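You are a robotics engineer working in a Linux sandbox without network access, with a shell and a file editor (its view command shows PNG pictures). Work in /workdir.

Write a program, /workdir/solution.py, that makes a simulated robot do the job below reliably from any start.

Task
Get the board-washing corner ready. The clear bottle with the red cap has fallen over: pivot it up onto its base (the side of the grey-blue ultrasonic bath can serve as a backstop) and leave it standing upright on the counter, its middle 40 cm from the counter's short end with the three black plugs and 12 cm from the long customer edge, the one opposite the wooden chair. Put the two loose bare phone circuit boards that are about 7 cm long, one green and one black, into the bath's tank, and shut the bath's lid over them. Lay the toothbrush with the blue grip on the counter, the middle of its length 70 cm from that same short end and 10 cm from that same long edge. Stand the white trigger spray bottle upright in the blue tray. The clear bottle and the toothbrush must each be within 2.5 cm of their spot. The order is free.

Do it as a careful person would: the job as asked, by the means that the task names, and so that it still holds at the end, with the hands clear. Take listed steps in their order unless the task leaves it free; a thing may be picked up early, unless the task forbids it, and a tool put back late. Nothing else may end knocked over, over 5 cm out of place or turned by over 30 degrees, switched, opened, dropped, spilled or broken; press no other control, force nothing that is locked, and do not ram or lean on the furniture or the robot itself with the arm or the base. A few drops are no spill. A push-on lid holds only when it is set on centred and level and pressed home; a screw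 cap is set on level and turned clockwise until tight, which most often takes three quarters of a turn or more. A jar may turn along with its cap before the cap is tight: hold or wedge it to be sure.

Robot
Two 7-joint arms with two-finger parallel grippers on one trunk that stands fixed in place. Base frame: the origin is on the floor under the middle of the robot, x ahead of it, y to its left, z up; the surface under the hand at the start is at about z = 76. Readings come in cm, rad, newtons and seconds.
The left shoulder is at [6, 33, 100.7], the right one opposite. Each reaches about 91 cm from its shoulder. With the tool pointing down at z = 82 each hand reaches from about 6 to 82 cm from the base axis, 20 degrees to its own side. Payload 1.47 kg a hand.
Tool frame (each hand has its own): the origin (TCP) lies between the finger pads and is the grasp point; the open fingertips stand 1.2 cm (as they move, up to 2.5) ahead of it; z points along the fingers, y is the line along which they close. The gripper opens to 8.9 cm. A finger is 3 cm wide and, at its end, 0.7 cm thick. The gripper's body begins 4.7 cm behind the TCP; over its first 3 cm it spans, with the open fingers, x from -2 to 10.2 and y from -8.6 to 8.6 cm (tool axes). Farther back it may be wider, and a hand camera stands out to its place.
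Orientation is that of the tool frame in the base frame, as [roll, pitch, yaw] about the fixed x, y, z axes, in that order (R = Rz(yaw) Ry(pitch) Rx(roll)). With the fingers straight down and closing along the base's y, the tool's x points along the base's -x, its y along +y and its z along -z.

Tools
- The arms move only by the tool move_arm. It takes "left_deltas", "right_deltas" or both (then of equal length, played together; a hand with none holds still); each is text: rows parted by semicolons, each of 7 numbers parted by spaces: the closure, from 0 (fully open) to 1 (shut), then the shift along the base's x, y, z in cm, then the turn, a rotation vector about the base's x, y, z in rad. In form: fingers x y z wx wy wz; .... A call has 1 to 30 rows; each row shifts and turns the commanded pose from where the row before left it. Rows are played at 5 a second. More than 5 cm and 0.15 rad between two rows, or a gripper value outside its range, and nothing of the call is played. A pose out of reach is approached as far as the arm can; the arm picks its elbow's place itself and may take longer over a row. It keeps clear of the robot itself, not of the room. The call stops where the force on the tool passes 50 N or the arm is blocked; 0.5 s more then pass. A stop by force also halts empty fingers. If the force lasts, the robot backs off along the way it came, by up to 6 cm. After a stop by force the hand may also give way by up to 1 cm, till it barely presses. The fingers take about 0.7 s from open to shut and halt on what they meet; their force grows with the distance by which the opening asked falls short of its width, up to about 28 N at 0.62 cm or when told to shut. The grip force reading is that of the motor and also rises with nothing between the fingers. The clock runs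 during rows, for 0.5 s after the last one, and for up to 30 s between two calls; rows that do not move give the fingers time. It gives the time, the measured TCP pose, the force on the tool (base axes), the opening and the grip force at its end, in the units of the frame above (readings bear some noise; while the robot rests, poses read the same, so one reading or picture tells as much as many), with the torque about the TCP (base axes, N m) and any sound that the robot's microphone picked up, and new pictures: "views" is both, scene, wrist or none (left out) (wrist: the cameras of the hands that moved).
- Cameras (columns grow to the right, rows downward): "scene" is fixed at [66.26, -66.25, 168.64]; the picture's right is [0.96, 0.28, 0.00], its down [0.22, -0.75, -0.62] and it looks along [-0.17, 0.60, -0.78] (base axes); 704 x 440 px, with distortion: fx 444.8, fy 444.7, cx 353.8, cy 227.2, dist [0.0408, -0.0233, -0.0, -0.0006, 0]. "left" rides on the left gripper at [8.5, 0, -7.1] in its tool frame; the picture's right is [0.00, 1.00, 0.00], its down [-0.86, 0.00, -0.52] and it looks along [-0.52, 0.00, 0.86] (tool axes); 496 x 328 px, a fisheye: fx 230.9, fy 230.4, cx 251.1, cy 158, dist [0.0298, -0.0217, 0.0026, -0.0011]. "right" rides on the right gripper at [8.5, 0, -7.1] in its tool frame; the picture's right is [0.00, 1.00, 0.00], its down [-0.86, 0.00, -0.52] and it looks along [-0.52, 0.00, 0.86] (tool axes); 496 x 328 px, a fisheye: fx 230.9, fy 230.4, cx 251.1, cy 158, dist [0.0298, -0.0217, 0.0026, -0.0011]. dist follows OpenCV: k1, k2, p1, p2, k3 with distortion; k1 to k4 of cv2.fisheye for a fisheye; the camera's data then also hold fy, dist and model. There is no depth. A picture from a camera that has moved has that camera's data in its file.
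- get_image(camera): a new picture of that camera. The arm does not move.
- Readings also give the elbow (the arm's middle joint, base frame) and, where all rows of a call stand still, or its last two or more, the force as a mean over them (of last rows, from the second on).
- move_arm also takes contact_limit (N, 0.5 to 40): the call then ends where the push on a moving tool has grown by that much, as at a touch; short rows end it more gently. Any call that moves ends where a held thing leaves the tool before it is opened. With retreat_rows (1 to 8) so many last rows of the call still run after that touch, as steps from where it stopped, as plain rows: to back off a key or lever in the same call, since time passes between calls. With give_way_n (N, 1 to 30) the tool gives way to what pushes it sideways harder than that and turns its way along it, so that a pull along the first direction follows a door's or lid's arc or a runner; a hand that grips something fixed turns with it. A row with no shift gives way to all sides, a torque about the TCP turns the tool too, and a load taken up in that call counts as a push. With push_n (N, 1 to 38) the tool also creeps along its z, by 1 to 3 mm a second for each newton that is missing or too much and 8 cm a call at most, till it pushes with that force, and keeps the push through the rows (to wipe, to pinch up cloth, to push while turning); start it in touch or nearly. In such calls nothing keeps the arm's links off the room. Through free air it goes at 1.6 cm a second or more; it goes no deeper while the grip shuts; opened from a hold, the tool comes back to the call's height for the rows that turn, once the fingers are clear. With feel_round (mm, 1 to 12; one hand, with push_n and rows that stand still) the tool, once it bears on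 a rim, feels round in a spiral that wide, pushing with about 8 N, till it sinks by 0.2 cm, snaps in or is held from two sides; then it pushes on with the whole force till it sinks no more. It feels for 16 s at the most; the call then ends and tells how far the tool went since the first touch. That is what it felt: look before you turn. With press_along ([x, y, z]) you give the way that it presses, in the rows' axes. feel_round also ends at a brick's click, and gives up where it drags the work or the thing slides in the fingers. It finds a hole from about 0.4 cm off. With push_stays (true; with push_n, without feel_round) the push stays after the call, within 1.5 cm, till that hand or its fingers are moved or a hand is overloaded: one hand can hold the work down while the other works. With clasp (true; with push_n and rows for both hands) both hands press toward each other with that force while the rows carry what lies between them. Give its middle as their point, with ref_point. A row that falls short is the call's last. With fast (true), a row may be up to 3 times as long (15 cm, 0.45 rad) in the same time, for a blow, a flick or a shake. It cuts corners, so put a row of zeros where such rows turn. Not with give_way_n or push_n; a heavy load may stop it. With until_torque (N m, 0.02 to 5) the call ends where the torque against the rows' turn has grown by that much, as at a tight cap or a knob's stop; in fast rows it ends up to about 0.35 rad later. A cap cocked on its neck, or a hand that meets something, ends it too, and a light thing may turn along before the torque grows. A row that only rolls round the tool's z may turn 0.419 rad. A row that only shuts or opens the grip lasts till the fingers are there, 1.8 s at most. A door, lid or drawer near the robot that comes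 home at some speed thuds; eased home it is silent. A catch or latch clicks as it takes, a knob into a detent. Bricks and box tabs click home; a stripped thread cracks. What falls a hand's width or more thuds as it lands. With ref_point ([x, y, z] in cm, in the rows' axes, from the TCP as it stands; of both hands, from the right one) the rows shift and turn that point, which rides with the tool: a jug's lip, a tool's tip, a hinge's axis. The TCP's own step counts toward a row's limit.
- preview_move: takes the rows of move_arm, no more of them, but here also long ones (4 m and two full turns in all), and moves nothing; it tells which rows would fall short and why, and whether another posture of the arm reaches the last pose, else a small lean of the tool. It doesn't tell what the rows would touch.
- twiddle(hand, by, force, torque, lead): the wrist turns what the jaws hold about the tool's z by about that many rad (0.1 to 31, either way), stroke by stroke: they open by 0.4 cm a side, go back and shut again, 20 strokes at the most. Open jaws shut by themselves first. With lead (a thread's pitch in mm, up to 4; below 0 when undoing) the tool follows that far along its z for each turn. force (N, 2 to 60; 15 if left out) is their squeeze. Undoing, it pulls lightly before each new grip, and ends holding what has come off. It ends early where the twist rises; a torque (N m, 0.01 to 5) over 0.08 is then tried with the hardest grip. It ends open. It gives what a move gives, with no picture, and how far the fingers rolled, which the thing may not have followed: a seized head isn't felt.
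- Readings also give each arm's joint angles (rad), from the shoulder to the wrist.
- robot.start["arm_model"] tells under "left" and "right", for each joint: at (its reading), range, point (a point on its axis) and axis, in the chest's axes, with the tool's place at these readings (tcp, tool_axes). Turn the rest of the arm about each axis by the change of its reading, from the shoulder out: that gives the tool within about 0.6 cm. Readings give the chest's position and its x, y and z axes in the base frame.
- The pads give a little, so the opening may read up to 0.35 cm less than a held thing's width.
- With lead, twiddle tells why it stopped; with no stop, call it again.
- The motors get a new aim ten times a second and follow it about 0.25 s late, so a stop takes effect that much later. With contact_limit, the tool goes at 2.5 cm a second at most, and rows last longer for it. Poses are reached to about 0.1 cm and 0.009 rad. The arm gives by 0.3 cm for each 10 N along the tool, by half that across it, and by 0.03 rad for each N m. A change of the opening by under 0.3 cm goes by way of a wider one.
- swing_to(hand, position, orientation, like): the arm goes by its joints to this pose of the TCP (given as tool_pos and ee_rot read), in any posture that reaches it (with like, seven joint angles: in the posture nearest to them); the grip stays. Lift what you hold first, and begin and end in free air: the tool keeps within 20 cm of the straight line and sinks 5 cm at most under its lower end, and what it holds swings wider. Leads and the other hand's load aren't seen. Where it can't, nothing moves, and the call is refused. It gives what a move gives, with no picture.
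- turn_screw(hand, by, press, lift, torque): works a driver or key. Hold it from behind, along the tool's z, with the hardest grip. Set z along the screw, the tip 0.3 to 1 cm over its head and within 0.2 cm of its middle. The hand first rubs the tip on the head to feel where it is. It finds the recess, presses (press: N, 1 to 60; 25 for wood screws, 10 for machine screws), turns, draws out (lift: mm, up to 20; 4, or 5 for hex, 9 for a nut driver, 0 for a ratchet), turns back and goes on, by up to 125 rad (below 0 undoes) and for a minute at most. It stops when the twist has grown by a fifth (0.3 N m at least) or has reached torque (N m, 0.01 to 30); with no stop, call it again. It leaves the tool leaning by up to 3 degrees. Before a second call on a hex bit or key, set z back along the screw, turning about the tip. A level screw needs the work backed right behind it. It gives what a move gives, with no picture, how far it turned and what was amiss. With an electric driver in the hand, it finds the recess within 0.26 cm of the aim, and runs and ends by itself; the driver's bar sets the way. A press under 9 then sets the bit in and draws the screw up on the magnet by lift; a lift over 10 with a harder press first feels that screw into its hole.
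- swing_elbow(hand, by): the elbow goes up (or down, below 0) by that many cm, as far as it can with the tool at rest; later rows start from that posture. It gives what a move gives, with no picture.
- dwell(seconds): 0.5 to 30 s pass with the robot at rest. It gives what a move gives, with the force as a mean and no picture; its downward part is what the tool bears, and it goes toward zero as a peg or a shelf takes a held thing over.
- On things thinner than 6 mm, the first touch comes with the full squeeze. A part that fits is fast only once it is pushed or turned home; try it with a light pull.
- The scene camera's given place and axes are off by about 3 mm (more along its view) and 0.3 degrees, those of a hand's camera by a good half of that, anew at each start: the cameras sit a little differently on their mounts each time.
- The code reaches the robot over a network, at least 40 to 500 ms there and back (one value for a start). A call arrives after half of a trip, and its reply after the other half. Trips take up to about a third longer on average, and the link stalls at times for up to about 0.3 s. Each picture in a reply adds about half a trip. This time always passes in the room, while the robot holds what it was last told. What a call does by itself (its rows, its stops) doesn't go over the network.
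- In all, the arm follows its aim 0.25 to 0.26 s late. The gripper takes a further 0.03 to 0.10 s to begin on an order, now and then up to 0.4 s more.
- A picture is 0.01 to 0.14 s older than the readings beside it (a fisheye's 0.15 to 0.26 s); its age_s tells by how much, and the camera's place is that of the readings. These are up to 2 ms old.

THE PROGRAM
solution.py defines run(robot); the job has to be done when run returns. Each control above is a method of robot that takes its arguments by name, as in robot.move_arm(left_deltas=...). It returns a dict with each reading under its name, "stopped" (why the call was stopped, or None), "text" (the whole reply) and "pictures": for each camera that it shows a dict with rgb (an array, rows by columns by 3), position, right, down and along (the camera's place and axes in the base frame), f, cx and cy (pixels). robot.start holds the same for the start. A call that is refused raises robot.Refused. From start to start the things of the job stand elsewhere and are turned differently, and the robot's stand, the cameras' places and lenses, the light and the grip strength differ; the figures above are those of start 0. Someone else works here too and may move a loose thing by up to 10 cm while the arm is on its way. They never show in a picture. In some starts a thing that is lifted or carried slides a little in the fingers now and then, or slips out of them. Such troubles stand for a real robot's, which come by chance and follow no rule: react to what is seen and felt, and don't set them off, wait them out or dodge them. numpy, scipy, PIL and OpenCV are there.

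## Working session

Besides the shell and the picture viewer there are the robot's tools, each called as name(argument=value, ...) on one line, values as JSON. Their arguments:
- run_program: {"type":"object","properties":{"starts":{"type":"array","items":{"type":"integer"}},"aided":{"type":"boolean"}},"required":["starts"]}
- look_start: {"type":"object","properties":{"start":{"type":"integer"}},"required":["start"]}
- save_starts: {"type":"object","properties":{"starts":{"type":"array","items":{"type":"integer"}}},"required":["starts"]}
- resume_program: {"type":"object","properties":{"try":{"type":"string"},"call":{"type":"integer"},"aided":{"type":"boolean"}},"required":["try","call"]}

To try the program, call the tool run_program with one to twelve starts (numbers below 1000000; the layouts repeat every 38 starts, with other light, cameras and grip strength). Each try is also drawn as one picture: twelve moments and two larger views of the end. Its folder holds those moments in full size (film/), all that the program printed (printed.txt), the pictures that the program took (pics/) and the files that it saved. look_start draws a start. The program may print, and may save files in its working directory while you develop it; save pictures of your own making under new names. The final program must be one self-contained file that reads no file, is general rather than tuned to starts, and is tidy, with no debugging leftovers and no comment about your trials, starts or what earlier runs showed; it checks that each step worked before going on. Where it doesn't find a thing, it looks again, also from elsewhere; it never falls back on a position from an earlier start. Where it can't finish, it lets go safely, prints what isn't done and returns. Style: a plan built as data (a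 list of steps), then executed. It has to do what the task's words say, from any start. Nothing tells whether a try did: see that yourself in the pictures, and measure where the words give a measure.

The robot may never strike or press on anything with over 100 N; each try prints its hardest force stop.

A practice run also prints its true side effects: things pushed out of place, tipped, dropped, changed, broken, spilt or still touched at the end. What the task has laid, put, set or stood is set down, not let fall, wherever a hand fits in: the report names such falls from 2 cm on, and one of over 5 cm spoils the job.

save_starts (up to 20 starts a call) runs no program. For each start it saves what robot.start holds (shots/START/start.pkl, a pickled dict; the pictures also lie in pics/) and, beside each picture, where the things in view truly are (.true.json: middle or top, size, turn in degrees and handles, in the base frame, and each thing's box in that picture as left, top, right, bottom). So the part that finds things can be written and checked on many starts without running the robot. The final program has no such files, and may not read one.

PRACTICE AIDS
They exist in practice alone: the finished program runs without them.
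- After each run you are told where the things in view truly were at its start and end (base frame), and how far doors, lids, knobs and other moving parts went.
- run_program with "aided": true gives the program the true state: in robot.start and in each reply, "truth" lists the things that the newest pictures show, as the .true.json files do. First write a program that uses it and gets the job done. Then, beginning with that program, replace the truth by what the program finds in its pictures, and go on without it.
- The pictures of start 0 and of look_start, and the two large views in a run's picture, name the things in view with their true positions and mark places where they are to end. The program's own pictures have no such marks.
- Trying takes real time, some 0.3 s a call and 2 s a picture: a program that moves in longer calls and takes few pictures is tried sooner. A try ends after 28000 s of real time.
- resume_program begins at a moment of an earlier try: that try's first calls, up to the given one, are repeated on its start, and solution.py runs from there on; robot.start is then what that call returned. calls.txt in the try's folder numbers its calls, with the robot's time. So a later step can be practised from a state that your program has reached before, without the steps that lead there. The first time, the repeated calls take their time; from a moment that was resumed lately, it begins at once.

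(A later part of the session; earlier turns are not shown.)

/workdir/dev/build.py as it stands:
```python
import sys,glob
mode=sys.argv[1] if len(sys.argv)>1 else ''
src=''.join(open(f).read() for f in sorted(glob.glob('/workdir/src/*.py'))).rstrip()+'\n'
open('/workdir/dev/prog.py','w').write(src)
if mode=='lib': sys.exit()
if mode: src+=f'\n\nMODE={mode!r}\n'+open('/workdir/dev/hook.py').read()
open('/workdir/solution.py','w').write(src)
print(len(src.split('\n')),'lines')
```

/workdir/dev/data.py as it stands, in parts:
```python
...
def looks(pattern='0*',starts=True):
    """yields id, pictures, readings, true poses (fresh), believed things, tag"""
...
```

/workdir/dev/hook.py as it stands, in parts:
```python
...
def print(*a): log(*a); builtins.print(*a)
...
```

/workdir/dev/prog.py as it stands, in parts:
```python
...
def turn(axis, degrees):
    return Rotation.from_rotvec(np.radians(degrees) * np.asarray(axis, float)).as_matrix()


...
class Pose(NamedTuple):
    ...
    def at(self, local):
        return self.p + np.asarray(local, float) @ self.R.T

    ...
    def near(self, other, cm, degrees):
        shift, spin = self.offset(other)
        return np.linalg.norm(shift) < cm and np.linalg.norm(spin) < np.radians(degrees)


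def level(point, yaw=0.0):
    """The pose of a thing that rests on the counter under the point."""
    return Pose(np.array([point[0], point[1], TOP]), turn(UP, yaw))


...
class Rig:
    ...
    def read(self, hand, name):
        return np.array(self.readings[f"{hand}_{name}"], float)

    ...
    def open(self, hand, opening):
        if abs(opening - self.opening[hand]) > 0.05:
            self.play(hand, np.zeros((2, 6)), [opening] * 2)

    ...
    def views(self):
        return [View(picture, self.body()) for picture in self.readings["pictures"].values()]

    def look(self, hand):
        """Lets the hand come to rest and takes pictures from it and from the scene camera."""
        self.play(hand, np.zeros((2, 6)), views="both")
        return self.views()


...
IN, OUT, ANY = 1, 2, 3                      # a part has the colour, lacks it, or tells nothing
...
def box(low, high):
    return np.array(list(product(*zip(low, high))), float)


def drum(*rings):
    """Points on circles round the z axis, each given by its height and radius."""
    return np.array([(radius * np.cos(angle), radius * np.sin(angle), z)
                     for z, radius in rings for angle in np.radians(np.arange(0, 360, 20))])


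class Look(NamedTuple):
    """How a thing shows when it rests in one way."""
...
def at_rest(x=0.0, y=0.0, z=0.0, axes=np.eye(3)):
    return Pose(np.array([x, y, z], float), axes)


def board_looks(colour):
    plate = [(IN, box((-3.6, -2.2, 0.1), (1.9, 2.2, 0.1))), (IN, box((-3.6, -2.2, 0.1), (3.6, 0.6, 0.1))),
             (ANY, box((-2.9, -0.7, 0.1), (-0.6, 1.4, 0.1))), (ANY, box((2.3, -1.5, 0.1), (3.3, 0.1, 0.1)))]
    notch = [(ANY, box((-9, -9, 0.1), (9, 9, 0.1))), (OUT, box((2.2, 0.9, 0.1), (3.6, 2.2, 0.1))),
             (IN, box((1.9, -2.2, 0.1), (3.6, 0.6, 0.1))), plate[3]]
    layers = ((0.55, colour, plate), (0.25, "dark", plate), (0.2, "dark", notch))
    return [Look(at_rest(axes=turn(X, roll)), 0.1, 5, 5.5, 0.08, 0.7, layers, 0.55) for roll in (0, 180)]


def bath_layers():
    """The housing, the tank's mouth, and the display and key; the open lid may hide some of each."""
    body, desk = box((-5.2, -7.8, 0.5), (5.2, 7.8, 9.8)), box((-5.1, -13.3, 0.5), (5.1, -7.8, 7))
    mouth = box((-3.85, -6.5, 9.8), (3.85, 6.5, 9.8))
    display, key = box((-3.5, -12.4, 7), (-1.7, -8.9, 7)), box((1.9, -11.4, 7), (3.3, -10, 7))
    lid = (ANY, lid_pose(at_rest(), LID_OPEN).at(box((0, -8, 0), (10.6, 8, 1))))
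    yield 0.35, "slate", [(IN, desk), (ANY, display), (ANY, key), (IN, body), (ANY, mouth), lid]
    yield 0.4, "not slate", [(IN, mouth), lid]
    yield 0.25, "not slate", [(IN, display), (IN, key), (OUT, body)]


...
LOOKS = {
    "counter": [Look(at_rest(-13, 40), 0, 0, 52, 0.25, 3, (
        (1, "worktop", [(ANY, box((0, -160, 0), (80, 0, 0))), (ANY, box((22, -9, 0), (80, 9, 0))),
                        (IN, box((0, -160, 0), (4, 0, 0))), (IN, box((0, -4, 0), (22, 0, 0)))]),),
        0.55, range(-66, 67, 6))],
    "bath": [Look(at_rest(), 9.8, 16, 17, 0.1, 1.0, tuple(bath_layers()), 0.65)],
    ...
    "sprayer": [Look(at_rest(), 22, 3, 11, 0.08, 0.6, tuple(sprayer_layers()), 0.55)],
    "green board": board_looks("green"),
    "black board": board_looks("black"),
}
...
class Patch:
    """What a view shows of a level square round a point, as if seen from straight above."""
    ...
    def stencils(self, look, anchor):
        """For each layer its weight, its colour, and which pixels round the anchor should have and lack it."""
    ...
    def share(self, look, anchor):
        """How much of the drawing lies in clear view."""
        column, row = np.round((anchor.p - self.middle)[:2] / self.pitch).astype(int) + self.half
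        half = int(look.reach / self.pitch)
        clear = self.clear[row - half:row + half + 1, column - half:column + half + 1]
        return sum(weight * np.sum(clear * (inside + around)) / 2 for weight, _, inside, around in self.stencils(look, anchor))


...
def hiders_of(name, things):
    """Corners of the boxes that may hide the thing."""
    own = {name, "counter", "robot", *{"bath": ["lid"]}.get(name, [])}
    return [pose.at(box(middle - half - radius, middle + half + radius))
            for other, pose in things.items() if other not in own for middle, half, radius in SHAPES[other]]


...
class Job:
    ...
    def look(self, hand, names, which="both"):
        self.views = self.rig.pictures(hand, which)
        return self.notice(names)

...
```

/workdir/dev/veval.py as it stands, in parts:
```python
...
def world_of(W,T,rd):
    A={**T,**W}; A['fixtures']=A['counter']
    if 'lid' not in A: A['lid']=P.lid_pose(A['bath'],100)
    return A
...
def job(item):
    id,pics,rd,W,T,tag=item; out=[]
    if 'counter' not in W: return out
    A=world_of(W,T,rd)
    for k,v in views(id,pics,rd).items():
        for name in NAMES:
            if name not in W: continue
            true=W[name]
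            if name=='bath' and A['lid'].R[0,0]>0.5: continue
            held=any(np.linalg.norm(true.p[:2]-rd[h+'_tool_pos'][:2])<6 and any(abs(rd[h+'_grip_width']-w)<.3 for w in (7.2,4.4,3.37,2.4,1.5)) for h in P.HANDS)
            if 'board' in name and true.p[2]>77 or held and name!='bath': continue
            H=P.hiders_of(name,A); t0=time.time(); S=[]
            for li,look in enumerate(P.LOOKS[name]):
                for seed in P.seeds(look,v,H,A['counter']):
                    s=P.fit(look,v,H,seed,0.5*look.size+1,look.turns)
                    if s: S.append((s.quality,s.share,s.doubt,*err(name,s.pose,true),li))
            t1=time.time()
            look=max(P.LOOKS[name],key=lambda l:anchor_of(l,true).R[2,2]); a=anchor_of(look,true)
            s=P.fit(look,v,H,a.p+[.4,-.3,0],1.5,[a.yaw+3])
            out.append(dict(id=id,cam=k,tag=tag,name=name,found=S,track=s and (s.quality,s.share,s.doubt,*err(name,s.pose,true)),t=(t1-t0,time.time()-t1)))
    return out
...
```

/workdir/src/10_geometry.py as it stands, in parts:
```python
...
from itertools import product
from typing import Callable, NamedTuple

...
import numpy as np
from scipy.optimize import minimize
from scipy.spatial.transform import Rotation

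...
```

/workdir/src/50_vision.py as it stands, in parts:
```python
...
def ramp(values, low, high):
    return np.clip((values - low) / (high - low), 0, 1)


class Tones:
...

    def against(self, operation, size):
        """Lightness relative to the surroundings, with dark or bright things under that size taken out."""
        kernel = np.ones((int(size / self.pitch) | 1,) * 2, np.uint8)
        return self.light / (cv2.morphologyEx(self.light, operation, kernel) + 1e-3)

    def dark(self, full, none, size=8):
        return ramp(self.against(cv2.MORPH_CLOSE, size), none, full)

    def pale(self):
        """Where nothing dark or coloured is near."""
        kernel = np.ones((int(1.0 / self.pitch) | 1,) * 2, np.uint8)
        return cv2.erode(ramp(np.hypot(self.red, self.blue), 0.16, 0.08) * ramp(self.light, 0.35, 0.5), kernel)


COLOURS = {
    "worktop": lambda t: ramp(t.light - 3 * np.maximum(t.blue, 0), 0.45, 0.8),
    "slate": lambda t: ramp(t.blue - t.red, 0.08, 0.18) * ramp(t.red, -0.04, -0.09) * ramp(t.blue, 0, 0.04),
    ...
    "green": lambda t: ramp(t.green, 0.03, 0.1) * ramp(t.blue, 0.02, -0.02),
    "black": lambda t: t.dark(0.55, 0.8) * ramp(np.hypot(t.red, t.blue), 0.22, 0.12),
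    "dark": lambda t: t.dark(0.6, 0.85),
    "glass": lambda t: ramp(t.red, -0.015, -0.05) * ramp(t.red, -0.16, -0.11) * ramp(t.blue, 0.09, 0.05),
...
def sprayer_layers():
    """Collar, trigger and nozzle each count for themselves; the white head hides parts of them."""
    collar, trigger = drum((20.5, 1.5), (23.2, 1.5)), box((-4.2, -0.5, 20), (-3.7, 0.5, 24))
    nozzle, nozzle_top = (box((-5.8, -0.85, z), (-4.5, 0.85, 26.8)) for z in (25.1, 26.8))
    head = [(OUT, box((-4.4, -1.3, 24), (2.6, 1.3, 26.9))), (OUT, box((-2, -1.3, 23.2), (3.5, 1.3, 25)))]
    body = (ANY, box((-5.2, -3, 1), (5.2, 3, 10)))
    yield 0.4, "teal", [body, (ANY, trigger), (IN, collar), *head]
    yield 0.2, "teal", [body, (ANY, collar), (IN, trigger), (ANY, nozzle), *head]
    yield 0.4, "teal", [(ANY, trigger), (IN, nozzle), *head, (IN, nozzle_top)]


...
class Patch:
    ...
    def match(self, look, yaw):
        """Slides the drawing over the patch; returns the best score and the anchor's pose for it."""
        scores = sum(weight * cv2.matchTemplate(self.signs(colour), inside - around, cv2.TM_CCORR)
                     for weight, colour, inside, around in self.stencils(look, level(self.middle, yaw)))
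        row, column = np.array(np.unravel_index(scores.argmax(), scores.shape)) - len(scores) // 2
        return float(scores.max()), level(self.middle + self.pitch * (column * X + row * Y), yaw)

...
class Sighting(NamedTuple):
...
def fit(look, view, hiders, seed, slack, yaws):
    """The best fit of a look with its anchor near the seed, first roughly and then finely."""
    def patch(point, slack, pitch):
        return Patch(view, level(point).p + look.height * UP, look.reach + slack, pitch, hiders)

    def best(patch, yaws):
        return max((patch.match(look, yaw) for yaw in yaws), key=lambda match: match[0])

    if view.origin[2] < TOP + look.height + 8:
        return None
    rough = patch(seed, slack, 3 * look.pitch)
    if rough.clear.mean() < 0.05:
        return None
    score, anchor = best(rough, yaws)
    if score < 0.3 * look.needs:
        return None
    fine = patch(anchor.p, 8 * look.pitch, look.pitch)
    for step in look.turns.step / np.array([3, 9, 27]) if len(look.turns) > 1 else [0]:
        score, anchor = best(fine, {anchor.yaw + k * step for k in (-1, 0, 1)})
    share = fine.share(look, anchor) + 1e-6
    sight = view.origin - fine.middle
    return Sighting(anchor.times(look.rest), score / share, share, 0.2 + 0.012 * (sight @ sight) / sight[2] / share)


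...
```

View /workdir/v/a.png

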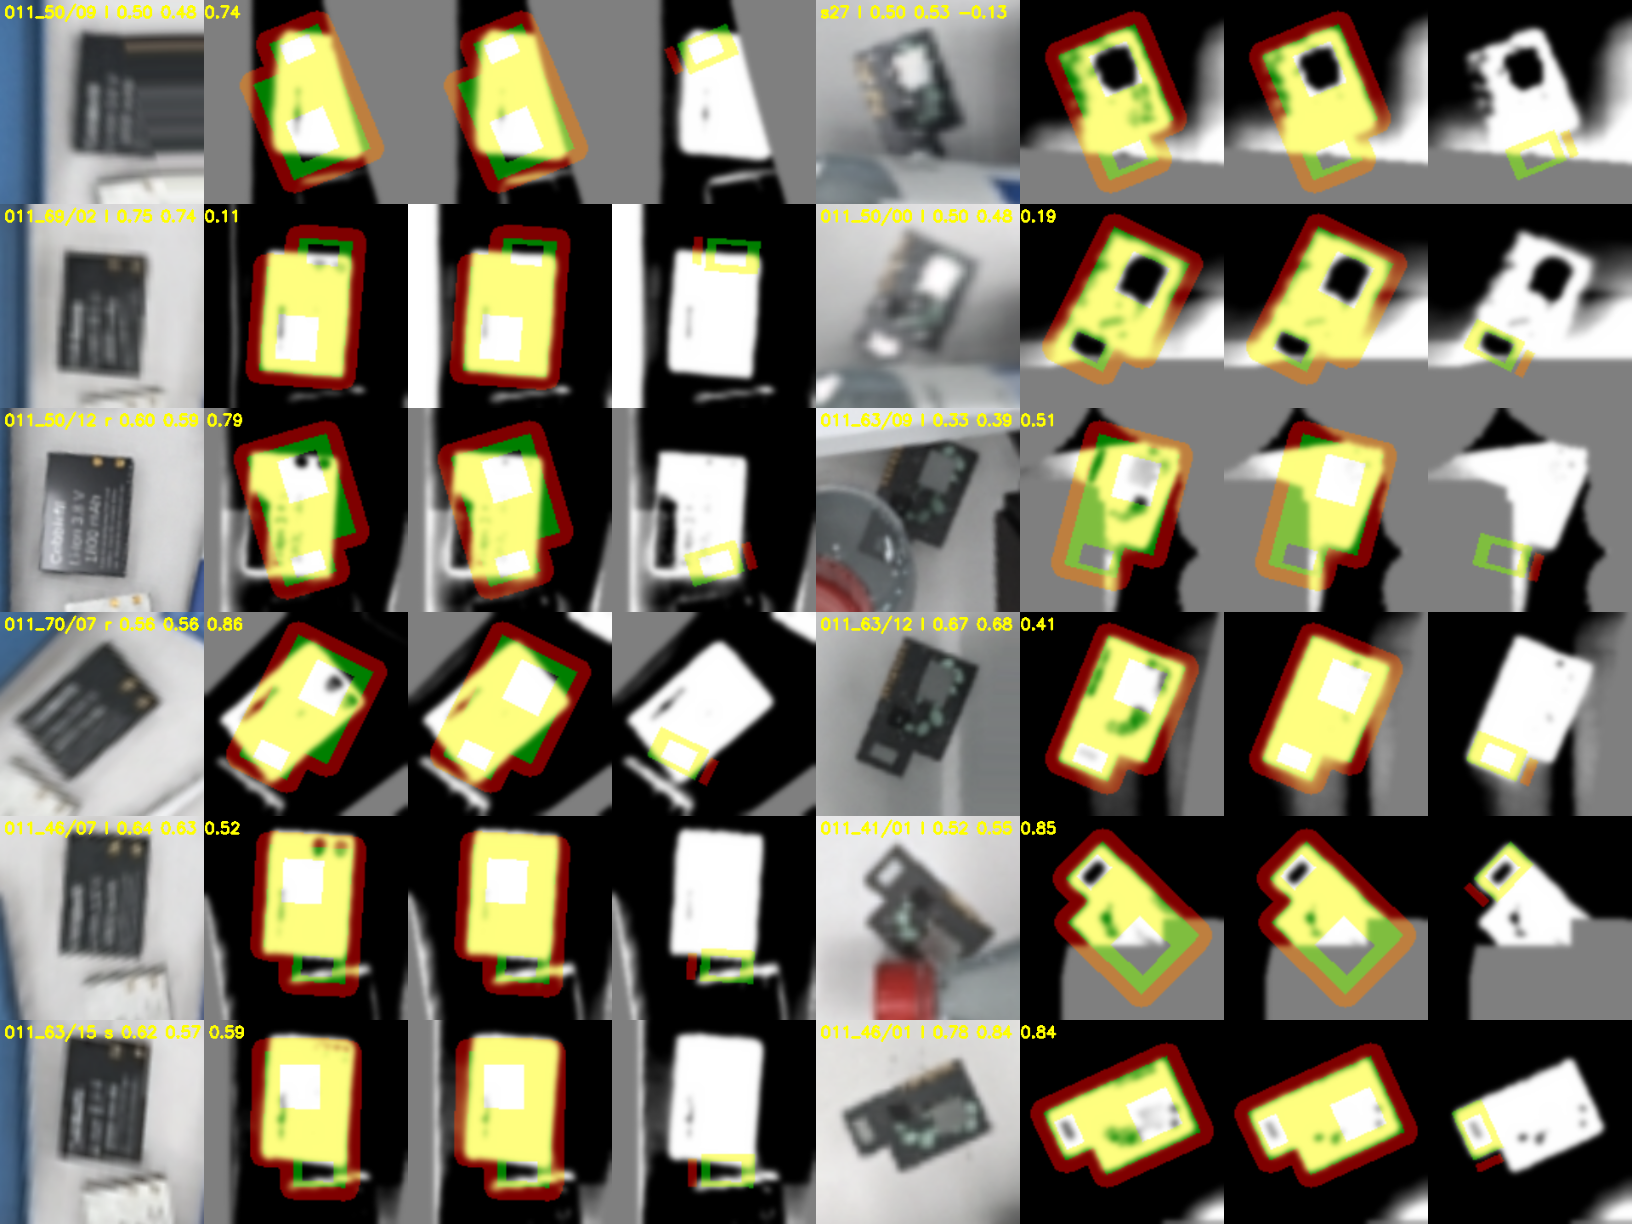

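```bash
cd /workdir && export OMP_NUM_THREADS=1 && python3 - <<'E'
s=open('src/50_vision.py').read()
s=s.replace('''    def pale(self):
        """Where nothing dark or coloured is near."""
        kernel = np.ones((int(1.0 / self.pitch) | 1,) * 2, np.uint8)
        return cv2.erode(ramp(np.hypot(self.red, self.blue), 0.16, 0.08) * ramp(self.light, 0.35, 0.5), kernel)
''','''    def pale(self):
        """Where nothing dark or coloured is near."""
        return cv2.erode(ramp(np.hypot(self.red, self.blue), 0.16, 0.08) * ramp(self.light, 0.35, 0.5), self.square(1))

    def corroded(self):
        """Where a greenish spot is near."""
        return ramp(cv2.dilate(cv2.GaussianBlur(self.green, (0, 0), 0.2 / self.pitch), self.square(7)), 0.035, 0.07)
''')
s=s.replace('''    def against(self, operation, size):
        """Lightness relative to the surroundings, with dark or bright things under that size taken out."""
        kernel = np.ones((int(size / self.pitch) | 1,) * 2, np.uint8)
        return self.light / (cv2.morphologyEx(self.light, operation, kernel) + 1e-3)
''','''    def square(self, size):
        return np.ones((int(size / self.pitch) | 1,) * 2, np.uint8)

    def against(self, operation, size):
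        """Lightness relative to the surroundings, with dark or bright things under that size taken out."""
        return self.light / (cv2.morphologyEx(self.light, operation, self.square(size)) + 1e-3)
''')
s=s.replace('''t.dark(0.55, 0.8) * ramp(np.hypot(t.red, t.blue), 0.22, 0.12),''','''t.dark(0.48, 0.8) * ramp(np.hypot(t.red, t.blue), 0.22, 0.12) * (0.6 + 0.4 * t.corroded()),''')
s=s.replace('''t.dark(0.6, 0.85),''','''t.dark(0.48, 0.85),''')
open('src/50_vision.py','w').write(s)
E
python3 dev/build.py lib; time python3 dev/veval.py black_board,green_board,sprayer 3
```

```text
== black board 121 time [0.57 0.03]
 doubt 0-0.6 n=4 q(2,10,50) [0.71 0.72 0.75] err(50,90,100) [0.31 0.47 0.54] yaw [0.89 1.83 2.  ] bias [-0.17  0.01]
 doubt 0.6-1.1 n=20 q(2,10,50) [0.58 0.59 0.76] err(50,90,100) [0.29 0.43 0.72] yaw [1.44 2.67 9.11] bias [0.07 0.07]
 doubt 1.1-2 n=31 q(2,10,50) [0.46 0.52 0.76] err(50,90,100) [0.4  0.78 1.09] yaw [0.33 2.   3.67] bias [ 0.05 -0.01]
 doubt 2-3 n=19 q(2,10,50) [0.25 0.26 0.77] err(50,90,100) [0.45 2.08 2.08] yaw [0.89 1.44 1.89] bias [ 0.21 -0.24]
 false: 0.61 0.62 1.9 3.0 170 011_50/03 r; 0.59 1.0 1.0 43.8 85 011_46/07 l; 0.59 0.87 1.8 40.0 170 s15 l; 0.58 1.0 1.0 52.1 10 011_70/07 r; 0.58 0.98 1.5 0.7 170 s12 s; 0.58 0.76 2.4 61.9 -86 011_41/07 l; 0.58 0.71 2.1 32.8 170 011_50/00 l; 0.58 0.64 1.8 2.4 121 011_50/03 r;
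 missed by search: 3 [('s12', 's', np.float64(1.5)), ('s15', 'l', np.float64(1.2)), ('s30', 'l', np.float64(1.0))]
 lowest: 0.46 0.82 1.2 011_50/00 l; 0.51 0.83 1.1 s27 l; 0.52 1.0 1.2 011_50/15 r; 0.58 1.0 1.0 s30 l; 0.59 0.66 0.9 011_63/09 l; 0.59 0.82 0.8 011_50/09 l;
== green board 142 time [0.52 0.03]
 doubt 0-0.6 n=6 q(2,10,50) [0.72 0.73 0.79] err(50,90,100) [0.19 0.35 0.48] yaw [0.28 1.44 2.  ] bias [-0.05  0.1 ]
 doubt 0.6-1.1 n=25 q(2,10,50) [0.36 0.51 0.79] err(50,90,100) [0.34 0.5  1.94] yaw [0.33 2.   3.67] bias [-0.06  0.06]
 doubt 1.1-2 n=35 q(2,10,50) [0.6  0.67 0.81] err(50,90,100) [0.47 0.74 1.52] yaw [0.89 2.   3.67] bias [0.06 0.07]
 doubt 2-3 n=20 q(2,10,50) [0.67 0.67 0.83] err(50,90,100) [0.42 1.02 1.62] yaw [0.89 4.22 4.22] bias [ 0.15 -0.2 ]
 false: 0.61 0.69 1.0 1.2 170 011_50/09 l; 0.58 0.81 0.8 2.1 148 011_50/09 l; 0.58 0.81 0.8 2.1 148 011_50/09 l; 0.54 0.86 2.8 2.0 141 011_58/09 s; 0.54 0.85 1.4 52.5 -43 s9 r; 0.54 0.77 0.9 1.6 170 011_50/09 l; 0.53 0.82 2.9 7.3 -144 011_70/04 r; 0.53 0.81 1.7 49.7 -94 011_58/00 r;
 missed by search: 0 []
 lowest: 0.24 1.0 1.1 s30 l; 0.49 0.87 1.0 s6 l; 0.5 0.8 0.8 011_50/09 l; 0.51 0.82 1.1 s9 l; 0.52 1.0 1.1 s21 l; 0.61 1.0 0.8 s18 l;
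== sprayer 256 time [0.38 0.04]
 doubt 0-0.6 n=5 q(2,10,50) [0.48 0.49 0.64] err(50,90,100) [0.61 0.74 0.81] yaw [5.78 5.78 5.78] bias [-0.33  0.49]
 doubt 0.6-1.1 n=7 q(2,10,50) [0.51 0.54 0.63] err(50,90,100) [0.59 0.65 0.68] yaw [2.44 3.84 4.11] bias [-0.3  0.2]
 doubt 1.1-2 n=71 q(2,10,50) [0.49 0.59 0.64] err(50,90,100) [0.6  0.78 1.07] yaw [2.56 3.67 4.22] bias [-0.17  0.17]
 doubt 2-3 n=22 q(2,10,50) [0.45 0.53 0.55] err(50,90,100) [0.59 0.68 1.16] yaw [0.33 3.1  5.22] bias [-0.5 -0. ]
 false: 0.62 0.6 2.8 49.5 156 s27 l; 0.62 0.6 2.5 38.4 71 011_43/00 l; 0.61 0.67 2.2 1.5 -114 s0 r; 0.6 0.67 2.2 1.5 -114 s0 r; 0.6 0.6 2.3 42.5 98 011_50/00 l; 0.58 0.81 1.5 66.1 -135 011_63/09 l; 0.57 0.65 2.5 31.0 -127 011_67/02 l; 0.56 0.8 1.7 37.7 83 s12 l;
 missed by search: 5 [('011_52/04', 'r', np.float64(0.6)), ('011_63/30', 'r', np.float64(0.6)), ('011_67/20', 's', np.float64(1.9)), ('011_70/04', 'r', np.float64(0.6)), ('011_73/03', 'r', np.float64(0.7))]
 lowest: 0.48 0.78 0.6 011_41/25 r; 0.5 1.0 1.0 011_69/23 r; 0.52 0.77 0.5 011_43/27 r; 0.56 1.0 0.7 011_63/27 r; 0.62 1.0 0.7 011_43/24 r; 0.63 0.9 0.7 011_73/03 r;
real	2m11.791s
user	4m19.128s
sys	0m0.773s
```

```bash
cd /workdir && export OMP_NUM_THREADS=1 && cat > dev/two.sh <<'E'
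#!/bin/bash
# name1 mode1 specs1 name2 mode2 specs2 [zoom]
cd /workdir; rm -f v/a.png
python3 dev/vshow.py $1 $2 "$3" 1 ${7:-1} && cp v/a.png v/b.png && python3 dev/vshow.py $4 $5 "$6" 1 ${7:-1} && python3 -c "
import cv2,numpy as np
a,b=cv2.imread('/workdir/v/b.png'),cv2.imread('/workdir/v/a.png'); h=max(len(a),len(b)); f=lambda x:np.vstack([x,np.zeros((h-len(x),*x.shape[1:]),np.uint8)])
cv2.imwrite('/workdir/v/a.png',cv2.resize(np.hstack([f(a),f(b)]),None,fx=.8,fy=.8))" && echo ok
E
chmod +x dev/two.sh; dev/two.sh black_board search "011_46/07 l,s15 l,011_70/07 r,s12 s,011_41/07 l,s30 l" green_board truth "s30 l,s6 l,011_50/09 l,s9 l,s21 l,s18 l"
```

```text
ok
```

View /workdir/v/a.png

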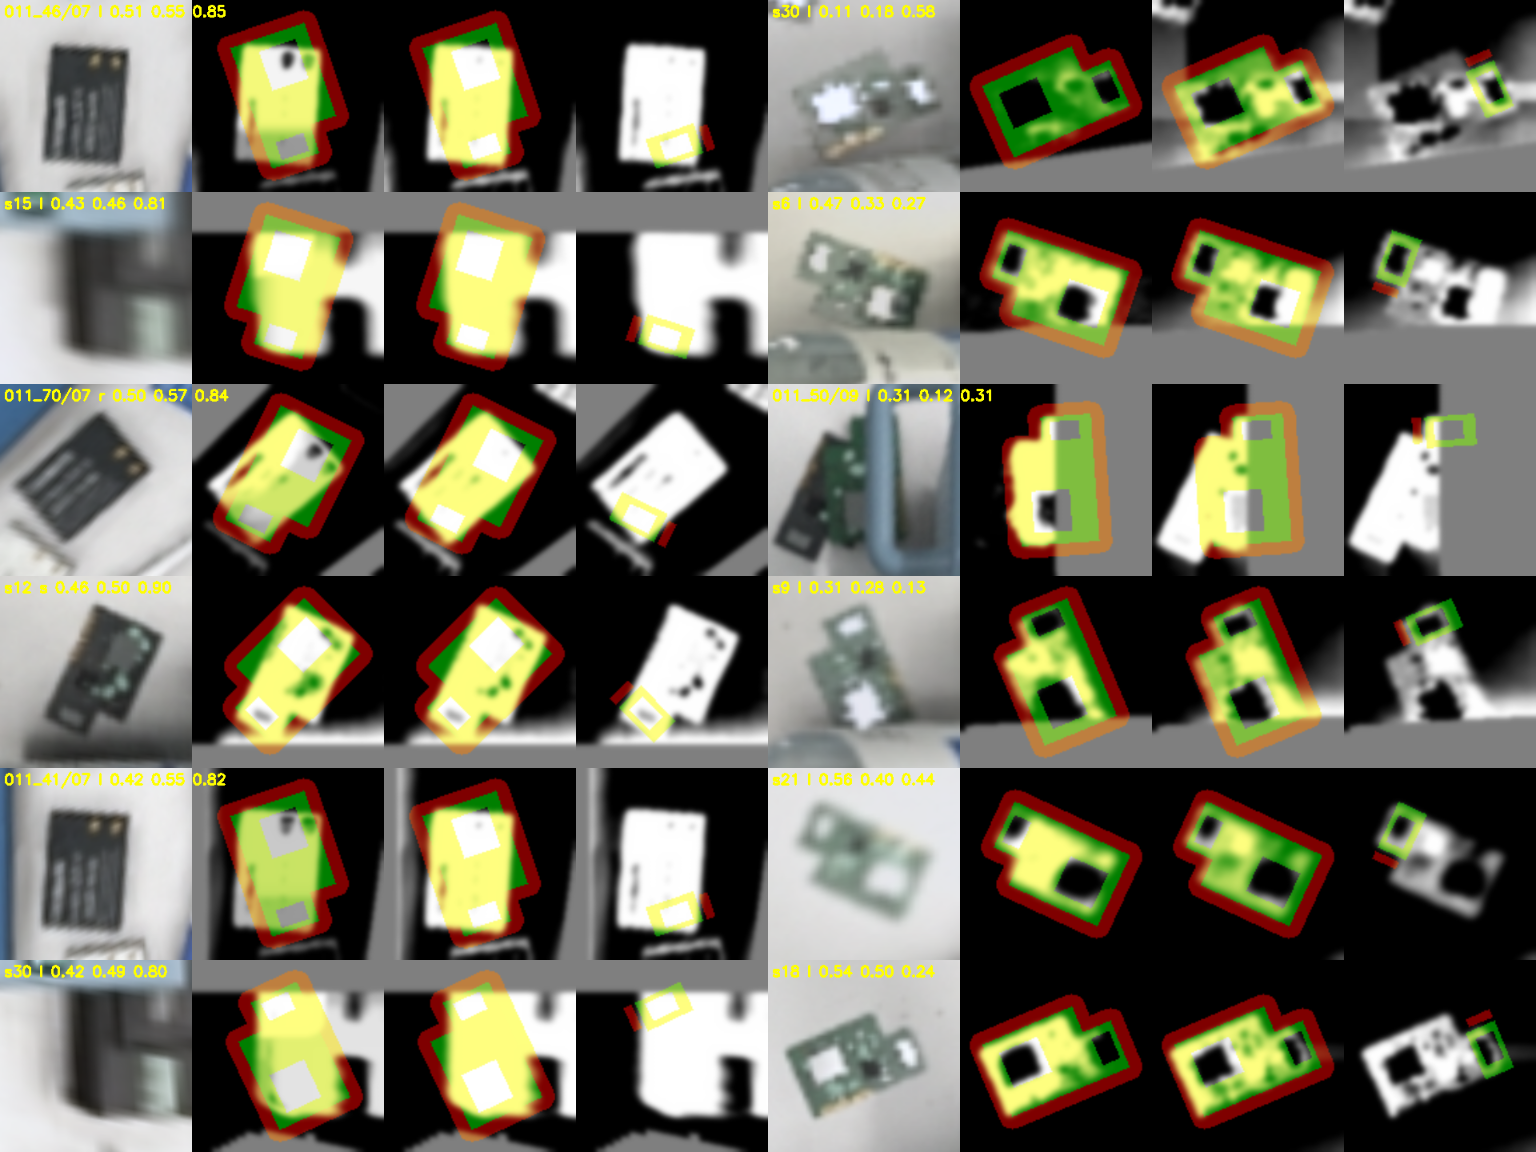

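```bash
cd /workdir && export OMP_NUM_THREADS=1 && python3 - <<'E'
s=open('src/50_vision.py').read()
s=s.replace('''        return ramp(cv2.dilate(cv2.GaussianBlur(self.green, (0, 0), 0.2 / self.pitch), self.square(7)), 0.035, 0.07)
''','''        spots = cv2.GaussianBlur(np.minimum(self.green, -self.red), (0, 0), 0.2 / self.pitch)
        return ramp(cv2.dilate(spots, self.square(7)), 0.04, 0.07)
''')
s=s.replace('''    "dark": lambda t: t.dark(0.48, 0.85),
''','''    "dark": lambda t: t.dark(0.5, 0.85),
    "dim": lambda t: t.dark(0.62, 0.88),
''')
a=s.index('def board_looks'); b=s.index('def bath_layers')
s=s[:a]+'''def board_looks(colour, shade):
    """An L-shaped plate, either face up; its two shields may gleam."""
    shields = [(ANY, box((-2.9, -0.7, 0.1), (-0.6, 1.4, 0.1))), (ANY, box((2.3, -1.5, 0.1), (3.3, 0.1, 0.1)))]
    tab = (IN, box((0.9, -2.2, 0.1), (3.6, 0.6, 0.1)))
    plate = [(IN, box((-3.6, -2.2, 0.1), (1.9, 2.2, 0.1))), tab, *shields]
    notch = [(ANY, box((-9, -9, 0.1), (9, 9, 0.1))), (OUT, box((1.9, -3, 0.1), (4.4, 2.2, 0.1))),
             (IN, box((0.9, 0, 0.1), (1.9, 2.2, 0.1))), tab, *shields]
    layers = ((0.55, colour, plate), (0.25, shade, plate), (0.2, shade, notch))
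    return [Look(at_rest(axes=turn(X, roll)), 0.1, 5, 5.5, 0.08, 0.8, layers, 0.55) for roll in (0, 180)]


'''+s[b:]
s=s.replace('board_looks("green")','board_looks("green", "dim")').replace('board_looks("black")','board_looks("black", "dark")')
open('src/50_vision.py','w').write(s)
E
python3 dev/build.py lib
cat > /tmp/cal.py <<'E'
import sys,pickle; sys.path.insert(0,'/workdir/dev')
from veval import *
from prog import box,drum,IN,OUT,ANY
items=[]
for id,pics,rd,W,T,tag in looks('01[1-9]*'):
    if 'sprayer' not in W or 'counter' not in W: continue
    true=W['sprayer']
    if any(np.linalg.norm(true.p[:2]-rd[h+'_tool_pos'][:2])<6 and abs(rd[h+'_grip_width']-2.4)<.3 for h in P.HANDS): continue
    A=world_of(W,T,rd); look=P.LOOKS['sprayer'][0]
    for k,p in pics.items():
        if k=='scene': continue
        d=np.array(p['position'])-true.at((0,0,22))
        if d@d/d[2]>90: continue
        v=views(id,{k:p},rd)[k]; pa=P.Patch(v,true.at((0,0,22)),look.reach,look.pitch,P.hiders_of('sprayer',A))
        a=P.level(true.p,true.yaw)
        if pa.share(look,a)>.35: items.append((pa,a))
print(len(items))
def mk(q):
    cu,cr,c0,c1,t0,t1,tz,n0,n1,nw,nz0,nz1,hf,hz=q
    collar,trigger=drum((c0,cr),(c1,cr))+[cu,0,0],box((t0,-.5,tz),(t1,.5,24))
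    nozzle,top=(box((n0,-nw,z),(n1,nw,nz1)) for z in (nz0,nz1))
    head=[(OUT,box((hf,-1.3,24),(2.6,1.3,26.9))),(OUT,box((-2,-1.3,hz),(3.5,1.3,25)))]
    body=(ANY,box((-5.2,-3,1),(5.2,3,10)))
    return look._replace(layers=((.4,'teal',[body,(ANY,trigger),(IN,collar),*head]),(.2,'teal',[body,(ANY,collar),(IN,trigger),(ANY,nozzle),*head]),(.4,'teal',[(ANY,trigger),(IN,nozzle),*head,(IN,top)])))
def score(q):
    l=mk(q); tot=0
    for pa,a in items:
        s=pa.signs('teal')
        for w,c,i,r in pa.stencils(l,a): tot+=w*float((s*(i>0)).sum())*pa.pitch**2+w*.15*float((i>0).sum())*pa.pitch**2*0
    return tot/len(items)
q=np.array([0,1.5,20.5,23.2,-4.2,-3.7,20,-5.8,-4.5,.85,25.1,26.8,-4.4,23.2]); best=score(q); print(best)
for step in (.3,.15,.15):
    for i in range(len(q)):
        for d in (step,-step):
            while True:
                r=q.copy(); r[i]+=d; s=score(r)
                if s>best+1e-4: q,best=r,s
                else: break
    print(np.round(q,2),best,flush=True)
E
time python3 /tmp/cal.py
```

```text
70
0.5783964296395443
[-0.3   1.5  20.8  22.6  -4.5  -4.3  20.3  -5.8  -5.1   0.55 25.1  26.8
 -4.4  23.8 ] 0.8211194068211143
[-0.3   1.5  20.8  22.15 -4.5  -4.15 20.3  -5.95 -4.95  0.55 25.25 26.65
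 -4.4  23.8 ] 0.8540153680798667
[-0.3   1.5  20.8  22.15 -4.5  -4.15 20.3  -5.95 -4.8   0.7  25.55 26.5
 -4.4  23.8 ] 0.8678148117084504
real	0m17.439s
user	0m17.220s
sys	0m0.176s
```

```bash
cd /workdir && export OMP_NUM_THREADS=1 && python3 - <<'E'
s=open('src/50_vision.py').read()
s=s.replace('''    collar, trigger = drum((20.5, 1.5), (23.2, 1.5)), box((-4.2, -0.5, 20), (-3.7, 0.5, 24))
    nozzle, nozzle_top = (box((-5.8, -0.85, z), (-4.5, 0.85, 26.8)) for z in (25.1, 26.8))
    head = [(OUT, box((-4.4, -1.3, 24), (2.6, 1.3, 26.9))), (OUT, box((-2, -1.3, 23.2), (3.5, 1.3, 25)))]''',
'''    collar, trigger = drum((20.7, 1.55), (23, 1.55)) - 0.25 * X, box((-4.55, -0.5, 20.2), (-4.05, 0.5, 24))
    nozzle, nozzle_top = (box((-6, -0.8, z), (-4.75, 0.8, 26.65)) for z in (25.3, 26.65))
    head = [(OUT, box((-4.6, -1.3, 24), (2.6, 1.3, 26.9))), (OUT, box((-2, -1.3, 23.5), (3.5, 1.3, 25)))]''')
s=s.replace('''    score, anchor = best(rough, yaws)
    if score < 0.3 * look.needs:
        return None
    fine = patch(anchor.p, 8 * look.pitch, look.pitch)
    for step in look.turns.step / np.array([3, 9, 27]) if len(look.turns) > 1 else [0]:
        score, anchor = best(fine, {anchor.yaw + k * step for k in (-1, 0, 1)})
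    share = fine.share(look, anchor) + 1e-6
''','''    leads = ranked(rough, yaws)[:3]
    score, anchor = leads[0]
    if score < 0.3 * look.needs:
        return None
    fine = patch(anchor.p, 12 * look.pitch, look.pitch)
    score, anchor = ranked(fine, [lead.yaw for _, lead in leads])[0]
    for step in look.turns.step / np.array([2, 4, 8, 16]) if len(yaws) > 1 else []:
        score, anchor = max((score, anchor), *ranked(fine, (anchor.yaw - step, anchor.yaw + step)), key=itemgetter(0))
    share = fine.share(look, anchor) + 1e-6
''')
s=s.replace('''    def best(patch, yaws):
        return max((patch.match(look, yaw) for yaw in yaws), key=lambda match: match[0])
''','''    def ranked(patch, yaws):
        return sorted((patch.match(look, yaw) for yaw in yaws), key=itemgetter(0), reverse=True)
''')
open('src/50_vision.py','w').write(s)
s=open('src/10_geometry.py').read()
s=s.replace('from typing import','from operator import itemgetter\nfrom typing import').replace('from scipy.optimize import minimize\n','')
open('src/10_geometry.py','w').write(s)
s=open('dev/veval.py').read()
s=s.replace("1.5,[a.yaw+3])","1.5,[a.yaw+3,a.yaw-12] if len(look.turns)>1 else [0])")
open('dev/veval.py','w').write(s)
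E
python3 dev/build.py lib; time python3 dev/veval.py black_board,green_board,sprayer 3
```

```text
== black board 121 time [0.67 0.04]
 doubt 0-0.6 n=4 q(2,10,50) [0.74 0.74 0.77] err(50,90,100) [0.3  0.42 0.46] yaw [1.22 1.69 1.69] bias [-0.1  -0.01]
 doubt 0.6-1.1 n=21 q(2,10,50) [0.57 0.61 0.76] err(50,90,100) [0.26 0.45 0.64] yaw [1.12 2.62 9.56] bias [0.12 0.03]
 doubt 1.1-2 n=36 q(2,10,50) [0.31 0.32 0.77] err(50,90,100) [0.46 2.16 2.23] yaw [0.75 3.56 5.44] bias [ 0.05 -0.12]
 doubt 2-3 n=13 q(2,10,50) [0.67 0.75 0.77] err(50,90,100) [0.38 1.06 1.07] yaw [0.75 2.62 2.62] bias [0.21 0.34]
 false: 0.7 0.64 1.8 2.1 170 011_50/03 r; 0.67 0.65 1.8 1.9 168 011_50/03 r; 0.63 1.0 1.0 52.0 170 011_70/07 r; 0.63 0.96 2.0 1.2 170 011_63/09 s; 0.63 0.74 2.0 32.5 -160 011_50/00 l; 0.62 1.0 2.1 40.1 170 s12 s; 0.62 1.0 1.2 36.1 170 011_63/09 l; 0.61 1.0 1.5 39.8 170 011_41/01 l;
 missed by search: 3 [('s12', 's', np.float64(1.5)), ('s30', 'l', np.float64(1.0)), ('011_63/09', 'l', np.float64(0.9))]
 lowest: 0.5 0.86 1.1 011_50/00 l; 0.54 1.0 1.2 011_50/15 r; 0.57 0.61 0.9 011_63/09 l; 0.57 1.0 1.0 s30 l; 0.59 0.79 1.2 s27 l; 0.61 0.82 0.8 011_50/09 l;
== green board 142 time [0.61 0.03]
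 doubt 0-0.6 n=6 q(2,10,50) [0.76 0.77 0.81] err(50,90,100) [0.16 0.39 0.48] yaw [0.75 0.75 0.75] bias [0.03 0.1 ]
 doubt 0.6-1.1 n=25 q(2,10,50) [0.61 0.65 0.81] err(50,90,100) [0.38 0.47 1.13] yaw [ 0.75  1.46 17.06] bias [0.04 0.05]
 doubt 1.1-2 n=40 q(2,10,50) [0.64 0.66 0.82] err(50,90,100) [0.51 0.95 1.46] yaw [0.75 6.38 6.38] bias [0.18 0.15]
 doubt 2-3 n=15 q(2,10,50) [0.74 0.82 0.84] err(50,90,100) [0.25 1.06 1.63] yaw [0.75 1.31 3.94] bias [ 0.15 -0.2 ]
 false: 0.67 0.63 1.0 0.5 170 011_50/09 l; 0.67 0.63 1.0 0.5 170 011_50/09 l; 0.58 0.81 0.8 2.3 148 011_50/09 l; 0.58 0.81 0.8 2.3 148 011_50/09 l; 0.55 0.84 1.4 52.5 -42 s9 r; 0.54 0.83 1.5 54.3 -94 s6 r; 0.53 0.86 2.7 7.5 -143 011_70/04 r; 0.52 0.6 1.3 1.7 172 011_52/01 l;
 missed by search: 1 [('011_50/09', 'l', np.float64(1.0))]
 lowest: 0.6 0.87 1.0 s6 l; 0.62 0.83 1.1 s9 l; 0.63 0.67 1.0 011_50/09 l; 0.63 1.0 1.1 s21 l; 0.69 0.6 1.0 011_52/10 l; 0.7 1.0 0.8 s18 l;
== sprayer 256 time [0.43 0.05]
 doubt 0-0.6 n=4 q(2,10,50) [0.35 0.43 0.69] err(50,90,100) [0.31 0.46 0.5 ] yaw [2.06 4.43 5.44] bias [-0.06 -0.1 ]
 doubt 0.6-1.1 n=8 q(2,10,50) [0.59 0.63 0.7 ] err(50,90,100) [0.37 0.45 0.51] yaw [2.06 2.74 3.  ] bias [-0.    0.05]
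 doubt 1.1-2 n=72 q(2,10,50) [0.53 0.63 0.71] err(50,90,100) [0.52 0.75 1.16] yaw [ 1.69  2.62 11.44] bias [0.15 0.21]
 doubt 2-3 n=23 q(2,10,50) [0.38 0.51 0.6 ] err(50,90,100) [0.44 0.88 1.6 ] yaw [1.69 2.62 6.75] bias [-0.07 -0.08]
 false: 0.78 0.6 1.2 29.4 -61 s3 r; 0.74 0.6 1.8 66.6 -130 011_63/09 l; 0.67 0.6 2.0 27.0 -7 s24 r; 0.65 0.6 2.0 41.3 -115 011_69/02 l; 0.62 0.6 2.0 38.8 77 011_67/02 l; 0.56 0.68 2.1 1.3 -112 s0 r; 0.56 0.67 2.1 1.3 -111 s0 r; 0.54 0.68 2.5 30.8 -127 011_67/02 l;
 missed by search: 6 [('011_43/27', 'r', np.float64(0.6)), ('011_52/04', 'r', np.float64(0.6)), ('011_67/20', 's', np.float64(1.8)), ('011_70/04', 'r', np.float64(0.6)), ('011_73/03', 'r', np.float64(0.7)), ('011_73/21', 'r', np.float64(0.7))]
 lowest: 0.33 0.72 0.6 011_41/25 r; 0.58 1.0 1.0 011_69/23 r; 0.64 1.0 0.7 011_63/27 r; 0.67 0.93 0.6 011_46/04 r; 0.68 0.73 0.6 011_52/04 r; 0.69 1.0 0.7 011_43/24 r;
real	2m32.700s
user	5m0.819s
sys	0m0.773s
```

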